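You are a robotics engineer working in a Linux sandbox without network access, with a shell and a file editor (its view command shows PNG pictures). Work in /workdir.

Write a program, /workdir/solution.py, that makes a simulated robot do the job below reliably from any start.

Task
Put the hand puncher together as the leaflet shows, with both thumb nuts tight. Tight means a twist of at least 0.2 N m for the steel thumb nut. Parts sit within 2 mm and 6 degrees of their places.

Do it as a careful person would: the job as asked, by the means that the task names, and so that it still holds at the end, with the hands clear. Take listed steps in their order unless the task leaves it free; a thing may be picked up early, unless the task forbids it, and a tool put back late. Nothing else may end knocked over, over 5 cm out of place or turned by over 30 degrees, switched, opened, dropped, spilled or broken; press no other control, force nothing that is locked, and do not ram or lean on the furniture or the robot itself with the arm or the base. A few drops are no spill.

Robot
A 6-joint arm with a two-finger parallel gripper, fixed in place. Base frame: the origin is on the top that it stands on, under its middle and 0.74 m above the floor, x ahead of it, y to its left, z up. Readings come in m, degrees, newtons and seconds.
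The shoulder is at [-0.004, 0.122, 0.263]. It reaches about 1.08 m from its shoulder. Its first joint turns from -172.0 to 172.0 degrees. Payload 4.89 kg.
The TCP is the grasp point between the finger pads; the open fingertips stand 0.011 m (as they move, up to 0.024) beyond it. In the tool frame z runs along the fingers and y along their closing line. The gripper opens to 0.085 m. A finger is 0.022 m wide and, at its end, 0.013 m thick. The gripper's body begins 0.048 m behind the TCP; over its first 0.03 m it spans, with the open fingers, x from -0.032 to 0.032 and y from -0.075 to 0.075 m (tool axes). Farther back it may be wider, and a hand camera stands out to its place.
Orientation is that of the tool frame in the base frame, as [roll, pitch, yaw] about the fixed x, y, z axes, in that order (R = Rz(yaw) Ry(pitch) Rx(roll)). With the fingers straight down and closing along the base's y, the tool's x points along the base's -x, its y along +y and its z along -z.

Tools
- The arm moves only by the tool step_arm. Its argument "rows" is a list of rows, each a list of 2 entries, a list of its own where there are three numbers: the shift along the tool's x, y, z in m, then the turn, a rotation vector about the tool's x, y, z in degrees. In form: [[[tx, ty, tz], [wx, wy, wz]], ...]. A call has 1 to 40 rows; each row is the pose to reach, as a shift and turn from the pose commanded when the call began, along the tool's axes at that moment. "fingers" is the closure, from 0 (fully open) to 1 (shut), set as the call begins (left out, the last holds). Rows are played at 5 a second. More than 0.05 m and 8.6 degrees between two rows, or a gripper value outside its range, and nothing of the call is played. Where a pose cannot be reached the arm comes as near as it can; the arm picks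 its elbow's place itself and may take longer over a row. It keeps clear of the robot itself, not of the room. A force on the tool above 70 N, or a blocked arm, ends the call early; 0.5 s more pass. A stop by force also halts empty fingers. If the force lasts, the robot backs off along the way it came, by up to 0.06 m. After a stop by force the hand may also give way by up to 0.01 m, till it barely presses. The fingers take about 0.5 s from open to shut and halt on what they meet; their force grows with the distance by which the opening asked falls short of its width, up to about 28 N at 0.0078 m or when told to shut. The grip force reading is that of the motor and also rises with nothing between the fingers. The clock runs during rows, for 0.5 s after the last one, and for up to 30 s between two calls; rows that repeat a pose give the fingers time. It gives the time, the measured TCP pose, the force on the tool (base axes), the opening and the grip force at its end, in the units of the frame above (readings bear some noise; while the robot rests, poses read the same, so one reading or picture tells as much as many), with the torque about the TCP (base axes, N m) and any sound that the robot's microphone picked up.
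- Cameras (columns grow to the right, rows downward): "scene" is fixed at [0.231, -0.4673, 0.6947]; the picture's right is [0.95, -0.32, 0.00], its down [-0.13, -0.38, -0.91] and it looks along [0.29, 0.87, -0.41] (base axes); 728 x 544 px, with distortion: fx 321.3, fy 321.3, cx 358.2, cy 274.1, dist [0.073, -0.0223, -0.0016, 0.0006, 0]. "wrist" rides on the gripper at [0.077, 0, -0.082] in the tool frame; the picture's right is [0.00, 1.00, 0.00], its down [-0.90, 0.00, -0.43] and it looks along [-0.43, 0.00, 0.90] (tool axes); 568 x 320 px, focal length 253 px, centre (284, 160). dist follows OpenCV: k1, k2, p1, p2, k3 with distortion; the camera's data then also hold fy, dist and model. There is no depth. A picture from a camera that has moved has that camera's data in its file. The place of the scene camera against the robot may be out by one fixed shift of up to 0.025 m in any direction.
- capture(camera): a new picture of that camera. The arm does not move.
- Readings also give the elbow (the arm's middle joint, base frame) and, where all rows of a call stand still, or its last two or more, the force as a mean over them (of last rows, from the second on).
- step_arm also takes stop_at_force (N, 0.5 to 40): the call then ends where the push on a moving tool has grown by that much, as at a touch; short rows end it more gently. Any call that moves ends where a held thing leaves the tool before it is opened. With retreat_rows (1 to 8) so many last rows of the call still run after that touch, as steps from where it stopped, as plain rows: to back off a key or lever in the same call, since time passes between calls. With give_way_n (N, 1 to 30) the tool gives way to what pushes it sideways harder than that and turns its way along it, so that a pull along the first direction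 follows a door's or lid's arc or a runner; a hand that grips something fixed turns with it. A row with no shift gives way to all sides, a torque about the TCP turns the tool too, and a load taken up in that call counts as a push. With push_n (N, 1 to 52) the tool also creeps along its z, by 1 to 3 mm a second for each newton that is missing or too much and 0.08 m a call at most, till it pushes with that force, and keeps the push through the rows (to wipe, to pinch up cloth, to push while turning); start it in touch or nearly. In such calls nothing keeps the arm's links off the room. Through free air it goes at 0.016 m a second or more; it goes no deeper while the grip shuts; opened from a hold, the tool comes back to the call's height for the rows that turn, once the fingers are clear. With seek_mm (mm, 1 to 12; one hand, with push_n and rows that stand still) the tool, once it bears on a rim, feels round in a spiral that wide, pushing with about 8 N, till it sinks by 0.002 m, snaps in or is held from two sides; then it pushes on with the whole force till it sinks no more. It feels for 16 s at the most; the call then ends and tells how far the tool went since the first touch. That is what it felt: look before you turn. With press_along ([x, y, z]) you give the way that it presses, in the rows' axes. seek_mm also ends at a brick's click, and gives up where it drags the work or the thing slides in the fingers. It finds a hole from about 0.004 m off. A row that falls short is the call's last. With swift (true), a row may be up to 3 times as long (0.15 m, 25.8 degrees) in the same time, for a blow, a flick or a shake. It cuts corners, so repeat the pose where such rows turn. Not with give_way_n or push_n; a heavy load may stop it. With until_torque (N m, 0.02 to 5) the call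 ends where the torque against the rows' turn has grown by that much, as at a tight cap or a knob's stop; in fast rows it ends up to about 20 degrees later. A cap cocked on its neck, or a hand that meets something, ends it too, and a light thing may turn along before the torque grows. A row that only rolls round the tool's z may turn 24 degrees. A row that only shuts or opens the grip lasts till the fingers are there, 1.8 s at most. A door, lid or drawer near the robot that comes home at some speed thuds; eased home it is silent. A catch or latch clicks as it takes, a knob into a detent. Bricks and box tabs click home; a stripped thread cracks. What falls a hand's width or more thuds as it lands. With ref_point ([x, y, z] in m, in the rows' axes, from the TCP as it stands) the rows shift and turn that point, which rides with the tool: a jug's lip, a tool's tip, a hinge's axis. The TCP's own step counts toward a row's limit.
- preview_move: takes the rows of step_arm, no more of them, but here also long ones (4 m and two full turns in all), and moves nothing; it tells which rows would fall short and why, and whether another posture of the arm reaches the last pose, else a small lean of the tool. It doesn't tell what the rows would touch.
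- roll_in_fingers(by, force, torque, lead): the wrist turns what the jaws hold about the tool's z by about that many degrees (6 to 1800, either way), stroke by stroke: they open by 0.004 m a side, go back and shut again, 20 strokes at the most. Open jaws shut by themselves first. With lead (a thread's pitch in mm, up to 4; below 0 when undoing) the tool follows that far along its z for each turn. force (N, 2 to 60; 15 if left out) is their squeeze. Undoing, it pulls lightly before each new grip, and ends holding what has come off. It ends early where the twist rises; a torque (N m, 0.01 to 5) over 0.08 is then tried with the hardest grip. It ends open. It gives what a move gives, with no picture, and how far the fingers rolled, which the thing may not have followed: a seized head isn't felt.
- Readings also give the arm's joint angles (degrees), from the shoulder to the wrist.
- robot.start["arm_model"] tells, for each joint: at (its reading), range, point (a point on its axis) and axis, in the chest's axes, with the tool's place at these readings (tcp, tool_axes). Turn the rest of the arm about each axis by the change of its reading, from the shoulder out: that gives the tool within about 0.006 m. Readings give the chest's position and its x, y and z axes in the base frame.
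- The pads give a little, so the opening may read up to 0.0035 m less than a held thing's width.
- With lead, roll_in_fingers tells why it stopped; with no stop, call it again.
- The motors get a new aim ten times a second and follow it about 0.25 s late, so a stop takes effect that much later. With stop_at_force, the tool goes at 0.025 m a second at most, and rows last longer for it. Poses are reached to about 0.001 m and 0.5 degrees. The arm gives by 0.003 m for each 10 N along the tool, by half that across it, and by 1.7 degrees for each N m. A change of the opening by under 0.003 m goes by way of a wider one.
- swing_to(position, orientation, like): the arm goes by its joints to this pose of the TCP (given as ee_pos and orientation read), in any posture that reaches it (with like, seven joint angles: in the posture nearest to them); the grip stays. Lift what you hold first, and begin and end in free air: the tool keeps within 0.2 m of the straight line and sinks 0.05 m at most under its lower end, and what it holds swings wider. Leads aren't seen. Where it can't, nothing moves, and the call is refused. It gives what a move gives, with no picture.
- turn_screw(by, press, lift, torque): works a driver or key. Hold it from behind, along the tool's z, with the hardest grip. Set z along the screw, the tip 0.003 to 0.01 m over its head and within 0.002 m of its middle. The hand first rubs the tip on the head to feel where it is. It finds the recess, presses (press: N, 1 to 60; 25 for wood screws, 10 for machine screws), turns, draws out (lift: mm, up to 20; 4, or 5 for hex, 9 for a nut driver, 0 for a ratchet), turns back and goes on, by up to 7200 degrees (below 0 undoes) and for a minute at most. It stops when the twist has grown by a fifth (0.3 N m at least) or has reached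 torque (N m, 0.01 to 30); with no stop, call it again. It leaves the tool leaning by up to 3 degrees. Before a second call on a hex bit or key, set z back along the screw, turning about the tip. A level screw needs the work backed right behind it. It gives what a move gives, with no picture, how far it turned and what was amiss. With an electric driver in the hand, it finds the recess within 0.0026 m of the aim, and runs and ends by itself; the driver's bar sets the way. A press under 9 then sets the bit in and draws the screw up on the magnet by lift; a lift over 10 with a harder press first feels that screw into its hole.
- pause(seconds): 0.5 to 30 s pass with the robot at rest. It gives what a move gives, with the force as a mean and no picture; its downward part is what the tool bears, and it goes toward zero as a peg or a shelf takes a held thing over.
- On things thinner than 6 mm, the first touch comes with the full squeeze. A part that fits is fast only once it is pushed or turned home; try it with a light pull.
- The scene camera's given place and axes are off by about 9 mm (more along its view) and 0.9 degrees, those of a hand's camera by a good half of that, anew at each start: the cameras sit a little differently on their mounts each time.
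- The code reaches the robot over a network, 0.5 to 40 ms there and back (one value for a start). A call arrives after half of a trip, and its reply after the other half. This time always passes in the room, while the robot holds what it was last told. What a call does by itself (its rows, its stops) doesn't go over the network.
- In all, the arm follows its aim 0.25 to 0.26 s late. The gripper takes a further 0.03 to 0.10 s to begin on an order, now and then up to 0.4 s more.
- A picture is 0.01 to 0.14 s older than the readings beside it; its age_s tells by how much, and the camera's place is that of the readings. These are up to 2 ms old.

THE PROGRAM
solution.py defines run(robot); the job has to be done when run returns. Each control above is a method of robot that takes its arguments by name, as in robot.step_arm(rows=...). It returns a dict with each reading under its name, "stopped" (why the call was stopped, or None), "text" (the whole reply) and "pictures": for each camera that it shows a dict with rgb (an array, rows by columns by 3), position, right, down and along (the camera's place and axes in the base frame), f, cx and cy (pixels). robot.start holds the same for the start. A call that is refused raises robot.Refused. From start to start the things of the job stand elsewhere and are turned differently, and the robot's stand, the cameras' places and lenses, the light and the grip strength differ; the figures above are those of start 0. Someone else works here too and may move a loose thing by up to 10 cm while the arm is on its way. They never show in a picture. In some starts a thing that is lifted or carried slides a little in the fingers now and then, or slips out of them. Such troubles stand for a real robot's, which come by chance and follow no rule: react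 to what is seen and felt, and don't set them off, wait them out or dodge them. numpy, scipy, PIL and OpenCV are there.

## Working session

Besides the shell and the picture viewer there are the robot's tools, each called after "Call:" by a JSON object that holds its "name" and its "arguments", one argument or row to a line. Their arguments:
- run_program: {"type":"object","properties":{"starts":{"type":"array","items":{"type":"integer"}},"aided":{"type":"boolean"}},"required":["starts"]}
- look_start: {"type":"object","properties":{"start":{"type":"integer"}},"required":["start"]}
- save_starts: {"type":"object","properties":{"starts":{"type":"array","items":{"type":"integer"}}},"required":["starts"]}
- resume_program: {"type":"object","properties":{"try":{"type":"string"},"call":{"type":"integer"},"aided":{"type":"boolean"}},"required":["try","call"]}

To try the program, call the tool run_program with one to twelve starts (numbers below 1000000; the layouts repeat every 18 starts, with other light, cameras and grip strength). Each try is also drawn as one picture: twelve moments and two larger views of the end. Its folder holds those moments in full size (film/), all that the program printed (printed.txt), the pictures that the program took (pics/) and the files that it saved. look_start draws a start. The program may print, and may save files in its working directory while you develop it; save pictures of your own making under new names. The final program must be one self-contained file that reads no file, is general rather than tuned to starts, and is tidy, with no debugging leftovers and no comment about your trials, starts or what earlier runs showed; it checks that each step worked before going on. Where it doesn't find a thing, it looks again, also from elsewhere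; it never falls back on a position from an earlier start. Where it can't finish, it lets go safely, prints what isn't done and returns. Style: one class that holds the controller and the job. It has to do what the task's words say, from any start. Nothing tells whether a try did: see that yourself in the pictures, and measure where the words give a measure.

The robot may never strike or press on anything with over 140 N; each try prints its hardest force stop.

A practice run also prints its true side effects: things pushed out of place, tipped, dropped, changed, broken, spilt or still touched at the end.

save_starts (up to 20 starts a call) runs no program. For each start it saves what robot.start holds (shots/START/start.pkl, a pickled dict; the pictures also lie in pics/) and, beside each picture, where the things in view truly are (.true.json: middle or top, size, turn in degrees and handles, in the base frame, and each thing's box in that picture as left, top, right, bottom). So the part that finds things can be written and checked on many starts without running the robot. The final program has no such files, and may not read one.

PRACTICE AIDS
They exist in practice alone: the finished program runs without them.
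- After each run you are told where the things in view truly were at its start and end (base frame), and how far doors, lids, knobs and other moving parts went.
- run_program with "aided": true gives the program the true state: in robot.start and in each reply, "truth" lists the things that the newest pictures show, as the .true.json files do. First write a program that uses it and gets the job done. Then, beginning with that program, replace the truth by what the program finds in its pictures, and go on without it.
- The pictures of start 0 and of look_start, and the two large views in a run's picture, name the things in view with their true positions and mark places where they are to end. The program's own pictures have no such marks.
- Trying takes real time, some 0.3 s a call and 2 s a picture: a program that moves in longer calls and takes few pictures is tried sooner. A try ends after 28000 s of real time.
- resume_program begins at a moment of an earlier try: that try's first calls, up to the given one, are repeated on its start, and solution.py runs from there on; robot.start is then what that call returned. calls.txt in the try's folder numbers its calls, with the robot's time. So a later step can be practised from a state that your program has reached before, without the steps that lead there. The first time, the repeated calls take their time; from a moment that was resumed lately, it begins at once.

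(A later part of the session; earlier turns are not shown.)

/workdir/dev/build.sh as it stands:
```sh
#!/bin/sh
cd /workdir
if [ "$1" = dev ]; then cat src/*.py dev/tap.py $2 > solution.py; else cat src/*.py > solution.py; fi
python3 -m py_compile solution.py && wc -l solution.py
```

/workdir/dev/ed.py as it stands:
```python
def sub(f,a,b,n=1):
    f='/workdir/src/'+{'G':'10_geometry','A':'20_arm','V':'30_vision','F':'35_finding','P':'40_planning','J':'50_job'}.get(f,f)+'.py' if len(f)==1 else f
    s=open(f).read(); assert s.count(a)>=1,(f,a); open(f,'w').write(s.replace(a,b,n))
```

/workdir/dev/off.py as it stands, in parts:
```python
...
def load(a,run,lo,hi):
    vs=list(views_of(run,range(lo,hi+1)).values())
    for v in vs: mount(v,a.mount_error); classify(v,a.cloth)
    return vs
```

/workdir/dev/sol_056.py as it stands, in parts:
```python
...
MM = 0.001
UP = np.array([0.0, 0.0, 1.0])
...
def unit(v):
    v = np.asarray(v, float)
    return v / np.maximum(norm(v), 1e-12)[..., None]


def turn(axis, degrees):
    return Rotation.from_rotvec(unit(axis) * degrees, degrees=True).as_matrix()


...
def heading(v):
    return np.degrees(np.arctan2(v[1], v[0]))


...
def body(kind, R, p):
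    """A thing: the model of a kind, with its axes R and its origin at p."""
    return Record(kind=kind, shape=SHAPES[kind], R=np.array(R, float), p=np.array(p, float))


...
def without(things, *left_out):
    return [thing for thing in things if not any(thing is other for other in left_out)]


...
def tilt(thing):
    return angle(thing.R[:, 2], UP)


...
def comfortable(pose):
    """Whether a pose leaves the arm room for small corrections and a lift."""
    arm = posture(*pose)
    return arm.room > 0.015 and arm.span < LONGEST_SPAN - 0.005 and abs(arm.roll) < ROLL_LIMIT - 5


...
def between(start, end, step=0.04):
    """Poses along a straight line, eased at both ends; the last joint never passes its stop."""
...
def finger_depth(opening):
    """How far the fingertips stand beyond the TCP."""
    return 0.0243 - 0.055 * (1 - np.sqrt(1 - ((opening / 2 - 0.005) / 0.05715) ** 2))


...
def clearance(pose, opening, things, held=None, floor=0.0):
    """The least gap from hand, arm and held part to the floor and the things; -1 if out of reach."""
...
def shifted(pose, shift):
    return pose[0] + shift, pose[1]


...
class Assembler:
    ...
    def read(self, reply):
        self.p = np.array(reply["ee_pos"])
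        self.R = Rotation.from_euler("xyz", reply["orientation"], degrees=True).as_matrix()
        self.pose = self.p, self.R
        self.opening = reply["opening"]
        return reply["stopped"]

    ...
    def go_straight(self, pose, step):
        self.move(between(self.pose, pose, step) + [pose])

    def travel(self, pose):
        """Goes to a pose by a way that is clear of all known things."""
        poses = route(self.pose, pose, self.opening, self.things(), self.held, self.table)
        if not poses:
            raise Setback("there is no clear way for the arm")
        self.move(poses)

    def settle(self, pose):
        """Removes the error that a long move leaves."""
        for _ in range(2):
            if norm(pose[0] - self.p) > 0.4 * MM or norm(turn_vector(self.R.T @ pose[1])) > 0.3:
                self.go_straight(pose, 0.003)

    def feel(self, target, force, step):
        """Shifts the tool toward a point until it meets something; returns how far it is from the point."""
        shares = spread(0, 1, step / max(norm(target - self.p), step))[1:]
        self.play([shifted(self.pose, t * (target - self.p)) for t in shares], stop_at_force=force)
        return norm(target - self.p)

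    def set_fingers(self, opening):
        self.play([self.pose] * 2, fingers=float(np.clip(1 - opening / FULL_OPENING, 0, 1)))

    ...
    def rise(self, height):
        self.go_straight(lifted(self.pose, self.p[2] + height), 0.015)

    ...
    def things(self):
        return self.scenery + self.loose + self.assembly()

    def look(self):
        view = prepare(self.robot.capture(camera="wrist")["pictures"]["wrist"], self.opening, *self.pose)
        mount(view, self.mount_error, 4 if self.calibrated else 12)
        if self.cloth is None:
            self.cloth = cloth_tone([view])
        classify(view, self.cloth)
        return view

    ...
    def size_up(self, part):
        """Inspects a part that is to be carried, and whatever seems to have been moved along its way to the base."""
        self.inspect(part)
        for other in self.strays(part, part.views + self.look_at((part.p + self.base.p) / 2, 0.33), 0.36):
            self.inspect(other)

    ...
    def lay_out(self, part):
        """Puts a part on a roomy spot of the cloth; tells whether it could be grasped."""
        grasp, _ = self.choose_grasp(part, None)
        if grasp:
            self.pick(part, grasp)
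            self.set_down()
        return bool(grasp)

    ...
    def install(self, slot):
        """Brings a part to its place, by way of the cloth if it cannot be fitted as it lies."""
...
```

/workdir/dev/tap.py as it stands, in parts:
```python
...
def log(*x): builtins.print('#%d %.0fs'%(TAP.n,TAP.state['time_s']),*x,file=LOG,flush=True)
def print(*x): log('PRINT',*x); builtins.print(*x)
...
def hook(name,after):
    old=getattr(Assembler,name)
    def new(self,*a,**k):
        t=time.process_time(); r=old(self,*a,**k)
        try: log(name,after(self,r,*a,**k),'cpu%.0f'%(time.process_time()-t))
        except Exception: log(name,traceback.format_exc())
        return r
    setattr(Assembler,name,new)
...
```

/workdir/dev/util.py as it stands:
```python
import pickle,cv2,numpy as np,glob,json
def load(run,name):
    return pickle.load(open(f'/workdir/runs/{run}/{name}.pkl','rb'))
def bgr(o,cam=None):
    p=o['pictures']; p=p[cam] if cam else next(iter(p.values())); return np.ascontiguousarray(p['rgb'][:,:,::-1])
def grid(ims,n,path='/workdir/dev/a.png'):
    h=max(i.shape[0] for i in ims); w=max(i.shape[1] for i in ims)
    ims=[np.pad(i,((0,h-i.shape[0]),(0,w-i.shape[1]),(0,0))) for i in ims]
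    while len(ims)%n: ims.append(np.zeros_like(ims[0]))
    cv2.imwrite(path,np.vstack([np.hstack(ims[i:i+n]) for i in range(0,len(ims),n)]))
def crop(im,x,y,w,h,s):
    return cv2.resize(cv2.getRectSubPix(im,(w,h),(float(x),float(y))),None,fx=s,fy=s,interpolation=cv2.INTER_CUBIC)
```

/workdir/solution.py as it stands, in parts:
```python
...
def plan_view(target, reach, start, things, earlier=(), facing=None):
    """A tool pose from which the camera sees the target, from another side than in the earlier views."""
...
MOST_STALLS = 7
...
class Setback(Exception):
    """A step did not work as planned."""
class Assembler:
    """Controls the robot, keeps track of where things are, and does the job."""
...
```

```bash
cd /workdir; dev/build.sh; cut -c1-200 runs/055_start217/log.txt | tail -45
```

```text
1958 solution.py
#65 162s     step_arm seek stopped in row 2: it sank and bears again, or is held from two sides;   [0.3 0.5 0.1]
#67 175s     step_arm seek stopped in row 2: it sank and bears again, or is held from two sides;   [ 0.2 -0.8 -0.2]
#69 182s     step_arm seek stopped in row 2: it sank and bears again, or is held from two sides;   [ 0.  -0.5 -0.5]
#70 183s lower_into False [-0.25  1.16  4.3 ] cpu0
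#71 185s     route 37 42 29 29 29 12 11 10
#75 196s set_down at [639.25  19.98   4.81] tilt 0 low 5.6 cpu1
#80 202s inspect die 0.78 t0/0 d[0.0 0.7 -0.5] r0.64 cpu1
#82 205s strays 3 views  cpu0
#82 205s choose_grasp direct True lean 0 slant 0 open 36 cost 0.01 cpu0
#88 215s strays 1 views  cpu0
#90 216s see_held [ 0.05  0.05 -0.49] [ 0.01  1.86 -0.  ] model: die t0/0 d[-0.6 -0.1 -0.5] open 21.4 cpu0
#90 216s pick support 0.75 open 21.4 cpu0
#90 216s     route 2 7 21 29 29 35
#93 223s see_held [-1.11  0.07  1.1 ] [ 0.01  1.64 -0.  ] model: die t0/0 d[0.1 0.7 -0.1] open 21.4 cpu0
#93 223s locate_base support 0.90 base t0/0 d[0.0 -0.2 -0.1] y-0.5 cpu0
#96 230s lower_into True [ 0.44  0.13 -0.63] cpu0
#103 240s locate_base support 0.93 base t0/0 d[0.1 0.1 -0.1] y-0.5 cpu0
#103 240s seated ok | support 0.86 colour 0.79 die t1/0 d[0.3 0.3 -0.7] off [ 0.64 -0.26 -0.65] cpu0
#107 247s inspect die 0.75 t0/0 d[-0.2 -0.0 -0.5] r0.88 cpu1
#109 252s strays 3 views  cpu0
#109 252s choose_grasp direct True lean 0 slant 0 open 36 cost 0.37 cpu1
#115 264s strays 1 views  cpu0
#117 266s see_held [-1.46 -0.    1.08] [ 0.    1.83 -0.  ] model: die t0/0 d[0.4 -0.2 -0.5] open 21.6 cpu0
#117 266s pick support 0.70 open 21.6 cpu0
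#117 266s     route 4 18 20 21 35 35 20 20 11 23 19 29 29 35
#121 278s see_held [-1.29  0.04  0.2 ] [ 0.01 -0.92  0.  ] model: die t0/0 d[0.1 -0.8 -0.3] open 21.6 cpu0
#121 278s locate_base support 0.92 base t0/0 d[0.3 0.2 -0.1] y-0.4 cpu0
#125 287s     step_arm seek stopped in row 2: it sank and bears again, or is held from two sides;   [-1.5 -0.1  3.1]
#126 288s lower_into True [-0.23  0.01 -0.39] cpu0
#133 297s locate_base support 0.96 base t0/0 d[0.3 -0.2 -0.1] y-0.4 cpu0
#133 297s seated ok | support 0.87 colour 0.79 die t1/0 d[0.5 -1.1 -0.3] off [-0.03 -0.18 -0.22] cpu0
#139 307s inspect strip 0.88 t5/6 d[-0.9 -0.2 0.3] y-0.2 r1.00 cpu1
#141 310s strays 4 views  cpu0
#141 310s choose_grasp direct True lean 11 slant 15 open 36 cost 1.32 cpu0
#147 321s strays 1 views  cpu0
#149 322s see_held [-0.    0.07  1.43] [-0.06  1.3  -0.03] model: strip t5/6 d[-0.6 0.8 0.5] y-0.5 open 22.0 cpu0
#149 322s pick support 0.82 open 22.0 cpu0
#149 322s     route 6 43 79 83 81 79 76 75 73 73 74 75 78 81 84 88 92 85 70
#153 335s see_held [0.34 0.1  1.77] [-0.09  0.8  -0.04] model: strip t0/1 d[1.2 0.1 1.2] y-0.4 open 22.0 cpu0
#153 335s locate_base support 0.99 base t0/0 d[0.9 -0.1 -0.1] y-0.7 cpu0
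#157 366s     step_arm seek None  [0.3 8.6 6.9]
#158 368s lower_into True [-2.39  0.34 -0.06] cpu0
#165 377s locate_base support 0.96 base t0/0 d[-0.4 0.1 -0.1] y0.4 cpu0
#165 377s seated ok | support 0.93 colour 0.82 strip t0/0 d[-0.4 -0.3 -0.4] y-0.2 off [-0.37  0.01  0.1 ] cpu0
#169 383s PRINT Not done: fit a bar, fit a nut, fit a nut, fit a spring, fit a spring, fit a pin, fit a pin, tighten a nut, tighten a nut.
```

```bash
cd /workdir; dev/build.sh; cp solution.py dev/sol_056.py; grep -c "development wrapper\|pickle\|open(" solution.py; awk 'length>120' solution.py | wc -l; diff dev/sol_052.py solution.py
```

```text
1958 solution.py
0
0
131a132,140
> def strip_on_edge(side):
>     """The model of the strip when it stands on its ears (side 1) or on its back (side -1)."""
>     faces = [[(x, y, 20.6 + side * z) for x, z in STRIP_OUTLINE] for y in (-6.5, 6.5)]
>     ends = [[(x, y, z) for y, z in rectangle(-6.5, 6.5, 0, 41.2)] for x in (-95, 95)]
>     back = (-95, 95, -6.5, 6.5, *sorted(20.6 + side * z for z in (-1.5, 20.6)))
>     return shape("white", boxes=[back] + [(x, x + 22, -6.5, 6.5, 0, 41.2) for x in (-95, 73)],
>                  outlines=faces + ends, step=6)
> 
> 
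142a152,153
>     "strip on its ears": strip_on_edge(1),
>     "strip on its back": strip_on_edge(-1),
159a171,176
> ON_EDGE = ("strip on its ears", "strip on its back")
> 
> 
> def name_of(kind):
>     """What a part is, however it stands."""
>     return "strip" if kind in ON_EDGE else kind
698,699c715,716
<         span = model.shape.size[:2] + 2 * min(0.3 * model.shape.size[1], 0.03)
<         points = np.column_stack([(shares - 0.5) * span, np.full(233, 0.007)])
---
>         span = model.shape.size[:2] + 2 * np.clip(0.3 * model.shape.size[1], 0.012, 0.03)
>         points = np.column_stack([(shares - 0.5) * span, np.full(233, model.shape.hulls[0][:, 2].mean())])
720a738
>     poses[:, 2] += RANDOM.uniform(-0.007, 0.034, len(poses)) * (kind in ON_EDGE)
726c744
<         worth -= 10 * (to_places(poses[:, :3])[0] > 0.025)
---
>         worth -= 10 * (to_places(poses[:, :3] * (FLAT if kind in ON_EDGE else 1))[0] > 0.025)
745c763
<     tilting = kind in ("strip", "bar")
---
>     tilting = kind in ("strip", "bar", *ON_EDGE)
769a788,795
> def find_long(kind, *search):
>     """The strip or the bar; a strip that does not clearly lie flat is also sought standing on its edge."""
>     found = [find_large(name_of(kind), *search)]
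>     if kind != "bar" and not (found[0] and found[0].score > 0.65):
>         found += [find_large(stance, *search) for stance in ON_EDGE]
>     return max(filter(None, found), key=lambda part: part.score, default=None)
> 
> 
1011c1037,1039
<          "strip": grip(22, 9.55, 1, 12, 2.5, 16, (0, -12, 12, -30, 30, -50, 50))}
---
>          "strip": grip(22, 9.55, 1, 12, 2.5, 16, (0, -12, 12, -30, 30, -50, 50)),
>          "strip on its ears": grip(13, 0, 29, 40, 2.5, 16, (0, -12, 12, -30, 30, -50, 50)),
>          "strip on its back": grip(13, 0, 10, 21, 2.5, 16, (0, -12, 12, -30, 30, -50, 50))}
1018c1046
<            "pin": (LYING, UPRIGHT), "strip": (EITHER_END,), "bar": (UPRIGHT,)}
---
>            "pin": (LYING, UPRIGHT), "strip": (EITHER_END,), **dict.fromkeys(("bar", *ON_EDGE), (UPRIGHT,))}
1024a1053,1058
> def toppled(strip, way):
>     """The strip as it lies once it has been pushed over from its edge, the given way."""
>     yaw = heading(way) + (-90 if strip.kind == "strip on its ears" else 90)
>     return body("strip", turn(UP, yaw), (strip.p + 0.027 * way) * FLAT)
> 
> 
1179a1214,1216
>         if held.kind in ON_EDGE:
>             poses.append((shifted(option.pose, 0.015 * UP + 0.04 * option.pose[1][:, 1]), held))
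>             part = toppled(part, option.pose[1][:, 1])
1184c1221
<             middle = part.p + part.R @ GRIPS[part.kind].line.mean(0) + 0.025 * UP
---
>             middle = part.p + part.R @ GRIPS[part.kind].line.mean(0) + 0.027 * UP
1524c1561
<                 part = wanted[kind] and find_large(kind, views + far_views[-1:], self.table, known + large, ANYWHERE)
---
>                 part = wanted[kind] and find_long(kind, views + far_views[-1:], self.table, known + large, ANYWHERE)
1540c1577
<             found = find_large(part.kind, views, self.table, others, ANYWHERE[norm(ANYWHERE - part.p * FLAT) < 0.03])
---
>             found = find_long(part.kind, views, self.table, others, ANYWHERE[norm(ANYWHERE - part.p * FLAT) < 0.03])
1545c1582
<         part.R, part.p, part.score, part.views = found.R, found.p, found.score, views
---
>         vars(part).update(vars(found), views=views)
1616c1653
<         if slot and (part.kind in ("strip", "bar", "pin") or tilt(part) < 1):
---
>         if slot and part.kind == slot.kind and (part.kind in ("strip", "bar", "pin") or tilt(part) < 1):
1673a1711,1712
>         if part.kind in ON_EDGE:
>             part = self.topple(part)
1677a1717,1724
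>     def topple(self, strip):
>         """Pushes the strip, which stands on its edge between the fingers, onto its face; returns it as it then lies."""
>         self.held = None
>         self.set_fingers(0.036)
>         self.rise(0.008)
>         self.feel(self.p + 0.028 * self.R[:, 1], 4, 0.002)
>         return toppled(strip, self.R[:, 1])
> 
1809c1856
<         parts = [part for part in self.loose if part.kind == slot.kind]
---
>         parts = [part for part in self.loose if name_of(part.kind) == slot.kind]
```

```bash
cd /workdir/runs; for d in 051_start18* 052_* 053_* 055_*; do echo $d $(stat -c %y $d/solution.py $d/pics/000_wrist.png $d/film.png | cut -c12-19) $(tail -1 $d/calls.txt); done
```

```text
051_start180 06:04:24 00:00:00 00:00:00 215 442.9 s step_arm
051_start181 06:04:24 00:00:00 00:00:00 270 544.2 s capture
052_start200 06:17:11 00:00:00 00:00:00 445 1213.6 s capture
052_start201 06:17:11 00:00:00 00:00:00 398 1085.4 s capture
052_start202 06:17:47 00:00:00 00:00:00 417 1136.1 s capture
052_start203 06:17:45 00:00:00 00:00:00 527 1330.0 s capture
052_start204 06:17:27 00:00:00 00:00:00 541 1335.6 s capture
052_start205 06:17:25 00:00:00 00:00:00 468 1235.9 s capture
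052_start206 06:17:11 00:00:00 00:00:00 397 1079.9 s capture
052_start207 06:17:28 00:00:00 00:00:00 490 1271.9 s capture
052_start208 06:17:44 00:00:00 00:00:00 405 1114.6 s capture
052_start209 06:17:11 00:00:00 00:00:00 462 1237.6 s capture
052_start210 06:17:44 00:00:00 00:00:00 417 1097.9 s capture
052_start211 06:17:24 00:00:00 00:00:00 418 1112.9 s capture
053_start212 06:41:10 00:00:00 00:00:00 501 1341.1 s capture
053_start213 06:40:38 00:00:00 00:00:00 664 1617.6 s capture
053_start214 06:40:38 00:00:00 00:00:00 520 1316.2 s capture
053_start215 06:40:38 00:00:00 00:00:00 398 1097.6 s capture
053_start216 06:41:12 00:00:00 00:00:00 1445 2921.5 s capture
053_start217 06:41:13 00:00:00 00:00:00 638 1236.0 s capture
053_start218 06:40:38 00:00:00 00:00:00 448 1321.0 s capture
053_start219 06:41:08 00:00:00 00:00:00 574 1459.4 s capture
053_start220 06:40:52 00:00:00 00:00:00 392 1086.7 s capture
053_start221 06:40:53 00:00:00 00:00:00 391 1079.5 s capture
053_start222 06:40:51 00:00:00 00:00:00 522 1308.8 s capture
053_start223 06:40:50 00:00:00 00:00:00 551 1388.1 s capture
055_start217 08:57:45 00:00:00 00:00:00 169 383.3 s capture
```

```bash
cd /workdir/dev; cat > /tmp/e.py <<'E'
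from ed import sub
sub('J','''MOST_STALLS = 7
''','''MOST_STALLS = 7
TIME_ALLOWED = 1650  # s
''')
sub('J','''        self.opening = reply["opening"]
''','''        self.opening, self.time = reply["opening"], reply["time_s"]
''')
sub('J','''        place = plan_view(target, reach, self.pose''','''        if self.time > TIME_ALLOWED:
            raise Setback("the time allowed for the job is over")
        place = plan_view(target, reach, self.pose''')
sub('J','''while stalls < MOST_STALLS:''','''while stalls < MOST_STALLS and self.time <= TIME_ALLOWED:''')
E
PYTHONPATH=.:$PYTHONPATH python3 /tmp/e.py; cd ..; dev/build.sh; diff dev/sol_056.py solution.py; cp solution.py dev/sol_056_limit.py; python3 -c "
import pickle,glob,solution
class R: start=pickle.load(open(glob.glob('shots/*/start.pkl')[0],'rb'))
print(solution.Assembler(R).time)"
```

```text
1961 solution.py
1329a1330
> TIME_ALLOWED = 1650  # s
1356c1357
<         self.opening = reply["opening"]
---
>         self.opening, self.time = reply["opening"], reply["time_s"]
1453a1455,1456
>         if self.time > TIME_ALLOWED:
>             raise Setback("the time allowed for the job is over")
1938c1941
<         while stalls < MOST_STALLS:
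---
>         while stalls < MOST_STALLS and self.time <= TIME_ALLOWED:
0.0
```

Call:
{"name": "run_program", "arguments": {
  "starts": [224,225,226,227,228,229,230,231,232,233]
}}

```text
start 224: the program ran to its end; ended at 1011 s after 387 calls; force stops 0; side effects: none; picture: runs/056_start224/film.png
truly, at the start (base frame, m): hand punch base middle [0.559, 0.039, 0.027], turned -179.0 degrees; stop strip middle [0.93, 0.017, 0.016], turned 180.0 degrees; guide bar middle [0.93, -0.061, 0.016], turned 180.0 degrees; punch die middle [0.815, -0.129, 0.009], turned -104.0 degrees; rubber spring middle [0.663, -0.073, 0.01], turned -152.0 degrees; punch pin middle [0.704, -0.145, 0.024], turned 72.0 degrees; punch die middle [1.063, -0.02, 0.009], turned 4.0 degrees; rubber spring middle [0.675, 0.122, 0.01], turned -78.0 degrees; punch pin middle [0.939, 0.105, 0.033], turned 131.0 degrees; steel thumb nut middle [0.535, -0.055, 0.008], turned -6.0 degrees; steel thumb nut middle [0.716, -0.092, 0.008], turned -46.0 degrees; punch parts board middle [0.89, 0.01, 0.021], turned 180.0 degrees
truly, at the end (base frame, m): hand punch base middle [0.558, 0.04, 0.027], turned -180.0 degrees; stop strip middle [0.559, 0.027, 0.024], turned -179.0 degrees; guide bar middle [0.559, 0.036, 0.038], turned -180.0 degrees; rubber spring middle [0.524, 0.054, 0.052], turned -149.0 degrees; punch pin middle [0.593, 0.055, 0.056], turned 92.0 degrees; rubber spring middle [0.592, 0.055, 0.052], turned -77.0 degrees; punch pin middle [0.525, 0.054, 0.056], turned 131.0 degrees; steel thumb nut middle [0.637, 0.018, 0.052], turned -17.0 degrees; steel thumb nut middle [0.481, 0.017, 0.052], turned -11.0 degrees
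truly, parts that move: plate cleaner flip lid turns from 0 (shut) to 140 (open) degrees: 125 at the start, 125 to 125 on the way, 125 at the end
The hand puncher is assembled and both nuts are tight.

start 225: the program ran to its end; ended at 1468 s after 590 calls; force stops 0; side effects: none; picture: runs/056_start225/film.png
truly, at the start (base frame, m): hand punch base middle [0.526, -0.163, 0.027], turned 106.0 degrees; stop strip middle [0.811, -0.504, 0.016], turned 135.0 degrees; guide bar middle [0.729, -0.594, 0.014], turned -42.0 degrees; punch die middle [0.879, -0.626, 0.009], turned -162.0 degrees; rubber spring middle [0.589, -0.326, 0.01], turned -49.0 degrees; punch pin middle [0.585, -0.499, 0.024], turned 5.0 degrees; punch die middle [0.938, -0.563, 0.011], turned -139.0 degrees; rubber spring middle [0.643, -0.38, 0.01], turned 112.0 degrees; punch pin middle [0.487, -0.299, 0.024], turned -31.0 degrees; steel thumb nut middle [0.745, -0.284, 0.008], turned -43.0 degrees; steel thumb nut middle [0.416, -0.369, 0.008], turned 9.0 degrees
truly, at the end (base frame, m): hand punch base middle [0.525, -0.162, 0.027], turned 106.0 degrees; stop strip middle [0.513, -0.166, 0.024], turned 106.0 degrees; guide bar middle [0.522, -0.163, 0.038], turned 105.0 degrees; rubber spring middle [0.548, -0.191, 0.052], turned -44.0 degrees; punch pin middle [0.531, -0.125, 0.056], turned 34.0 degrees; rubber spring middle [0.531, -0.125, 0.052], turned 120.0 degrees; punch pin middle [0.548, -0.191, 0.056], turned -29.0 degrees; steel thumb nut middle [0.483, -0.093, 0.052], turned -49.0 degrees; steel thumb nut middle [0.525, -0.243, 0.052], turned -15.0 degrees
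Setback: the die is not between the fingers.
Setback: the nut is no longer in the fingers.
The hand puncher is assembled and both nuts are tight.

start 226: the program ran to its end; ended at 1275 s after 462 calls; force stops 0; side effects: none; picture: runs/056_start226/film.png
truly, at the start (base frame, m): hand punch base middle [0.317, -0.317, 0.027], turned 157.0 degrees; stop strip middle [0.674, -0.615, 0.016], turned 136.0 degrees; guide bar middle [0.589, -0.719, 0.013], turned -55.0 degrees; punch die middle [0.66, -0.538, 0.018], turned -36.0 degrees; rubber spring middle [0.741, -0.608, 0.019], turned -41.0 degrees; punch pin middle [0.47, -0.651, 0.024], turned -24.0 degrees; punch die middle [0.646, -0.474, 0.018], turned -159.0 degrees; rubber spring middle [0.691, -0.696, 0.019], turned 102.0 degrees; punch pin middle [0.726, -0.544, 0.033], turned -178.0 degrees; steel thumb nut middle [0.763, -0.764, 0.008], turned -103.0 degrees; steel thumb nut middle [0.413, -0.442, 0.008], turned -99.0 degrees; large printing plate middle [-0.057, -0.447, 0.0], turned 135.0 degrees; plate cleaner bottle middle [0.057, -0.721, 0.119], turned 150.0 degrees
truly, at the end (base frame, m): hand punch base middle [0.318, -0.314, 0.027], turned 157.0 degrees; stop strip middle [0.313, -0.326, 0.024], turned 157.0 degrees; guide bar middle [0.317, -0.317, 0.038], turned 157.0 degrees; rubber spring middle [0.355, -0.313, 0.052], turned -68.0 degrees; punch pin middle [0.355, -0.313, 0.056], turned -27.0 degrees; rubber spring middle [0.294, -0.286, 0.052], turned -160.0 degrees; punch pin middle [0.294, -0.286, 0.056], turned 159.0 degrees; steel thumb nut middle [0.238, -0.303, 0.052], turned -169.0 degrees; steel thumb nut middle [0.381, -0.365, 0.052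], turned -132.0 degrees
Setback: something lies where the nut was to be put down.
Setback: something lies where the nut was to be put down.
The hand puncher is assembled and both nuts are tight.

start 227: the program ran to its end; ended at 1225 s after 463 calls; force stops 0; side effects: none; picture: runs/056_start227/film.png
truly, at the start (base frame, m): hand punch base middle [0.425, -0.266, 0.027], turned 121.0 degrees; stop strip middle [0.753, -0.563, 0.016], turned -51.0 degrees; guide bar middle [0.685, -0.63, 0.016], turned 135.0 degrees; punch die middle [0.699, -0.442, 0.018], turned -55.0 degrees; rubber spring middle [0.566, -0.612, 0.01], turned -134.0 degrees; punch pin middle [0.625, -0.676, 0.024], turned -115.0 degrees; punch die middle [0.518, -0.524, 0.012], turned -135.0 degrees; rubber spring middle [0.575, -0.43, 0.01], turned -11.0 degrees; punch pin middle [0.465, -0.457, 0.024], turned -105.0 degrees; steel thumb nut middle [0.835, -0.688, 0.008], turned 153.0 degrees; steel thumb nut middle [0.902, -0.601, 0.008], turned -96.0 degrees; plate cleaner cap middle [0.127, -0.651, 0.231], turned 150.0 degrees; plate cleaner flip lid middle [0.112, -0.676, 0.254], turned to 125.0 degrees (shut 0.0, open 140.0); plate cleaner bottle middle [0.127, -0.651, 0.119], turned 150.0 degrees; large printing plate middle [0.013, -0.376, 0.0], turned 135.0 degrees
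truly, at the end (base frame, m): hand punch base middle [0.423, -0.265, 0.027], turned 121.0 degrees; stop strip middle [0.412, -0.271, 0.024], turned 121.0 degrees; guide bar middle [0.42, -0.266, 0.038], turned 121.0 degrees; rubber spring middle [0.418, -0.227, 0.052], turned -130.0 degrees; punch pin middle [0.418, -0.227, 0.056], turned -115.0 degrees; rubber spring middle [0.453, -0.286, 0.052], turned -11.0 degrees; punch pin middle [0.453, -0.286, 0.056], turned -103.0 degrees; steel thumb nut middle [0.445, -0.343, 0.052], turned 129.0 degrees; steel thumb nut middle [0.365, -0.209, 0.052], turned -86.0 degrees
truly, parts that move: plate cleaner flip lid turns from 0 (shut) to 140 (open) degrees: 125 at the start, 125 to 125 on the way, 125 at the end
The hand puncher is assembled and both nuts are tight.

start 228: the program ran to its end; ended at 1116 s after 418 calls; force stops 0; side effects: none; picture: runs/056_start228/film.png
truly, at the start (base frame, m): hand punch base middle [0.492, -0.282, 0.027], turned -92.0 degrees; stop strip middle [0.741, -0.575, 0.016], turned 135.0 degrees; guide bar middle [0.685, -0.63, 0.016], turned 135.0 degrees; punch die middle [0.813, -0.719, 0.009], turned -87.0 degrees; rubber spring middle [0.653, -0.327, 0.01], turned -23.0 degrees; punch pin middle [0.611, -0.397, 0.024], turned 120.0 degrees; punch die middle [0.899, -0.598, 0.009], turned -25.0 degrees; rubber spring middle [0.495, -0.509, 0.01], turned 25.0 degrees; punch pin middle [0.55, -0.455, 0.024], turned -43.0 degrees; steel thumb nut middle [0.388, -0.424, 0.008], turned -33.0 degrees; steel thumb nut middle [0.509, -0.613, 0.008], turned 119.0 degrees; plate cleaner cap middle [0.127, -0.651, 0.231], turned 150.0 degrees; plate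 cleaner flip lid middle [0.112, -0.676, 0.254], turned to 125.0 degrees (shut 0.0, open 140.0); plate cleaner bottle middle [0.127, -0.651, 0.119], turned 150.0 degrees; leaflet middle [0.436, -0.766, 0.133], turned 141.0 degrees; large printing plate middle [0.013, -0.376, 0.0], turned 135.0 degrees
truly, at the end (base frame, m): hand punch base middle [0.49, -0.282, 0.027], turned -91.0 degrees; stop strip middle [0.503, -0.282, 0.025], turned -91.0 degrees; guide bar middle [0.493, -0.282, 0.038], turned -91.0 degrees; rubber spring middle [0.476, -0.248, 0.052], turned -31.0 degrees; punch pin middle [0.476, -0.247, 0.056], turned 129.0 degrees; rubber spring middle [0.474, -0.315, 0.052], turned 38.0 degrees; punch pin middle [0.474, -0.315, 0.056], turned -35.0 degrees; steel thumb nut middle [0.514, -0.204, 0.052], turned -24.0 degrees; steel thumb nut middle [0.51, -0.36, 0.052], turned -134.0 degrees
truly, parts that move: plate cleaner flip lid turns from 0 (shut) to 140 (open) degrees: 125 at the start, 125 to 125 on the way, 125 at the end
The hand puncher is assembled and both nuts are tight.

start 229: the program ran to its end; ended at 1069 s after 396 calls; force stops 0; side effects: none; picture: runs/056_start229/film.png
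truly, at the start (base frame, m): hand punch base middle [0.478, 0.027, 0.027], turned 42.0 degrees; stop strip middle [0.931, 0.038, 0.016], turned 178.0 degrees; guide bar middle [0.951, -0.036, 0.016], turned 1.0 degrees; punch die middle [0.847, -0.147, 0.009], turned 61.0 degrees; rubber spring middle [0.638, -0.143, 0.01], turned -33.0 degrees; punch pin middle [0.974, 0.109, 0.033], turned -98.0 degrees; punch die middle [1.103, 0.116, 0.009], turned 126.0 degrees; rubber spring middle [0.705, -0.091, 0.01], turned -36.0 degrees; punch pin middle [0.761, 0.119, 0.033], turned -27.0 degrees; steel thumb nut middle [0.676, -0.003, 0.008], turned 9.0 degrees; steel thumb nut middle [0.647, 0.11, 0.008], turned -179.0 degrees; plate cleaner cap middle [0.55, -0.47, 0.231], turned -165.0 degrees; plate cleaner flip lid middle [0.558, -0.499, 0.254], turned to 125.0 degrees (shut 0.0, open 140.0); leaflet middle [0.848, -0.305, 0.133], turned 179.0 degrees; plate cleaner bottle middle [0.55, -0.47, 0.119], turned -165.0 degrees
truly, at the end (base frame, m): hand punch base middle [0.476, 0.029, 0.027], turned 42.0 degrees; stop strip middle [0.467, 0.039, 0.024], turned 43.0 degrees; guide bar middle [0.474, 0.032, 0.038], turned 43.0 degrees; punch pin middle [0.512, 0.041, 0.056], turned -115.0 degrees; rubber spring middle [0.512, 0.041, 0.052], turned -33.0 degrees; punch pin middle [0.462, -0.004, 0.056], turned -45.0 degrees; steel thumb nut middle [0.519, 0.098, 0.052], turned 48.0 degrees; steel thumb nut middle [0.403, -0.008, 0.052], turned 160.0 degrees
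truly, parts that move: plate cleaner flip lid turns from 0 (shut) to 140 (open) degrees: 125 at the start, 125 to 125 on the way, 125 at the end
The hand puncher is assembled and both nuts are tight.

start 230: the program ran to its end; ended at 1225 s after 453 calls; force stops 0; side effects: none; picture: runs/056_start230/film.png
truly, at the start (base frame, m): hand punch base middle [0.545, 0.132, 0.027], turned -155.0 degrees; stop strip middle [1.061, 0.194, 0.014], turned 166.0 degrees; guide bar middle [0.93, 0.039, 0.016], turned 180.0 degrees; punch die middle [0.717, 0.19, 0.011], turned -92.0 degrees; rubber spring middle [1.078, 0.03, 0.01], turned -34.0 degrees; punch pin middle [0.842, -0.029, 0.024], turned 173.0 degrees; punch die middle [0.763, -0.017, 0.009], turned -5.0 degrees; rubber spring middle [0.597, 0.014, 0.01], turned -158.0 degrees; punch pin middle [0.639, 0.015, 0.024], turned -92.0 degrees; steel thumb nut middle [0.891, 0.225, 0.009], turned -97.0 degrees; steel thumb nut middle [0.813, 0.173, 0.017], turned -55.0 degrees; plate cleaner cap middle [0.55, -0.37, 0.231], turned -165.0 degrees; leaflet middle [0.781, -0.181, 0.133], turned -178.0 degrees; plate cleaner bottle middle [0.55, -0.37, 0.119], turned -165.0 degrees; plate cleaner flip lid middle [0.558, -0.399, 0.254], turned to 125.0 degrees (shut 0.0, open 140.0); large printing plate middle [0.276, -0.256, 0.0], turned -180.0 degrees
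truly, at the end (base frame, m): hand punch base middle [0.544, 0.132, 0.027], turned -156.0 degrees; guide bar middle [0.544, 0.129, 0.038], turned -155.0 degrees; punch die middle [0.568, 0.16, 0.02], turned -41.0 degrees; rubber spring middle [0.506, 0.132, 0.052], turned -58.0 degrees; punch pin middle [0.506, 0.132, 0.056], turned 178.0 degrees; punch die middle [0.507, 0.132, 0.02], turned -9.0 degrees; rubber spring middle [0.568, 0.16, 0.052], turned -132.0 degrees; punch pin middle [0.568, 0.16, 0.056], turned -67.0 degrees; steel thumb nut middle [0.482, 0.081, 0.052], turned -139.0 degrees; steel thumb nut middle [0.624, 0.144, 0.052], turned -67.0 degrees
truly, parts that move: plate cleaner flip lid turns from 0 (shut) to 140 (open) degrees: 125 at the start, 125 to 125 on the way, 125 at the end
The hand puncher is assembled and both nuts are tight.

start 231: the program ran to its end; ended at 1085 s after 413 calls; force stops 0; side effects: none; picture: runs/056_start231/film.png
truly, at the start (base frame, m): hand punch base middle [0.616, 0.027, 0.027], turned -93.0 degrees; stop strip middle [1.091, 0.145, 0.012], turned -150.0 degrees; guide bar middle [0.93, -0.011, 0.016], turned 180.0 degrees; punch die middle [0.974, -0.095, 0.009], turned -154.0 degrees; rubber spring middle [0.703, 0.162, 0.01], turned -71.0 degrees; punch pin middle [0.926, 0.123, 0.033], turned 86.0 degrees; punch die middle [0.823, 0.046, 0.018], turned -1.0 degrees; rubber spring middle [0.7, 0.081, 0.01], turned -136.0 degrees; punch pin middle [0.525, 0.036, 0.024], turned 109.0 degrees; steel thumb nut middle [0.787, 0.18, 0.008], turned 20.0 degrees; steel thumb nut middle [0.701, 0.022, 0.008], turned -178.0 degrees
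truly, at the end (base frame, m): hand punch base middle [0.614, 0.027, 0.027], turned -93.0 degrees; stop strip middle [0.626, 0.026, 0.024], turned -93.0 degrees; guide bar middle [0.616, 0.026, 0.038], turned -93.0 degrees; rubber spring middle [0.597, -0.006, 0.052], turned -85.0 degrees; punch pin middle [0.597, -0.006, 0.056], turned 73.0 degrees; rubber spring middle [0.601, 0.062, 0.052], turned -131.0 degrees; punch pin middle [0.6, 0.062, 0.056], turned 116.0 degrees; steel thumb nut middle [0.631, -0.052, 0.052], turned -5.0 degrees; steel thumb nut middle [0.64, 0.104, 0.052], turned 163.0 degrees
truly, parts that move: plate cleaner flip lid turns from 0 (shut) to 140 (open) degrees: 125 at the start, 125 to 125 on the way, 125 at the end
The hand puncher is assembled and both nuts are tight.

start 232: the program ran to its end; ended at 1068 s after 395 calls; force stops 0; side effects: none; picture: runs/056_start232/film.png
truly, at the start (base frame, m): hand punch base middle [0.597, -0.198, 0.027], turned 24.0 degrees; stop strip middle [0.907, -0.499, 0.016], turned 136.0 degrees; guide bar middle [0.88, -0.625, 0.016], turned 165.0 degrees; punch die middle [0.8, -0.369, 0.018], turned 123.0 degrees; rubber spring middle [0.722, -0.242, 0.01], turned 177.0 degrees; punch pin middle [0.742, -0.446, 0.035], turned 136.0 degrees; punch die middle [0.782, -0.469, 0.018], turned -129.0 degrees; rubber spring middle [0.728, -0.551, 0.01], turned -48.0 degrees; punch pin middle [0.615, -0.465, 0.024], turned 42.0 degrees; steel thumb nut middle [0.853, -0.32, 0.017], turned -95.0 degrees; steel thumb nut middle [0.68, -0.407, 0.008], turned -179.0 degrees
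truly, at the end (base frame, m): hand punch base middle [0.596, -0.196, 0.027], turned 24.0 degrees; stop strip middle [0.59, -0.185, 0.024], turned 24.0 degrees; guide bar middle [0.594, -0.193, 0.038], turned 24.0 degrees; punch pin middle [0.633, -0.196, 0.056], turned 140.0 degrees; punch pin middle [0.571, -0.224, 0.056], turned 66.0 degrees; steel thumb nut middle [0.658, -0.145, 0.052], turned -116.0 degrees; steel thumb nut middle [0.515, -0.208, 0.052], turned 162.0 degrees
The hand puncher is assembled and both nuts are tight.

start 233: the program ran to its end; ended at 1168 s after 398 calls; force stops 0; side effects: none; picture: runs/056_start233/film.png
truly, at the start (base frame, m): hand punch base middle [0.501, 0.112, 0.027], turned 130.0 degrees; stop strip middle [1.074, 0.167, 0.013], turned 42.0 degrees; guide bar middle [0.93, 0.039, 0.016], turned 180.0 degrees; punch die middle [0.9, -0.033, 0.009], turned 97.0 degrees; rubber spring middle [0.799, 0.168, 0.019], turned -75.0 degrees; punch pin middle [0.958, -0.054, 0.024], turned 45.0 degrees; punch die middle [0.616, -0.067, 0.009], turned -123.0 degrees; rubber spring middle [0.819, 0.228, 0.01], turned 2.0 degrees; punch pin middle [0.742, 0.14, 0.033], turned -25.0 degrees; steel thumb nut middle [0.668, 0.0, 0.008], turned 132.0 degrees; steel thumb nut middle [0.665, 0.198, 0.008], turned -26.0 degrees
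truly, at the end (base frame, m): hand punch base middle [0.499, 0.112, 0.027], turned 130.0 degrees; stop strip middle [0.489, 0.104, 0.024], turned 129.0 degrees; guide bar middle [0.497, 0.11, 0.038], turned 129.0 degrees; rubber spring middle [0.532, 0.095, 0.052], turned -85.0 degrees; punch pin middle [0.489, 0.147, 0.056], turned 55.0 degrees; rubber spring middle [0.489, 0.148, 0.052], turned 2.0 degrees; punch pin middle [0.533, 0.095, 0.056], turned -35.0 degrees; steel thumb nut middle [0.432, 0.158, 0.052], turned -164.0 degrees; steel thumb nut middle [0.532, 0.038, 0.052], turned -2.0 degrees; plate cleaner cap middle [0.55, -0.37, 0.231], turned -165.0 degrees
truly, parts that move: plate cleaner flip lid turns from 0 (shut) to 140 (open) degrees: 125 at the start, 125 to 125 on the way, 125 at the end
The hand puncher is assembled and both nuts are tight.
```

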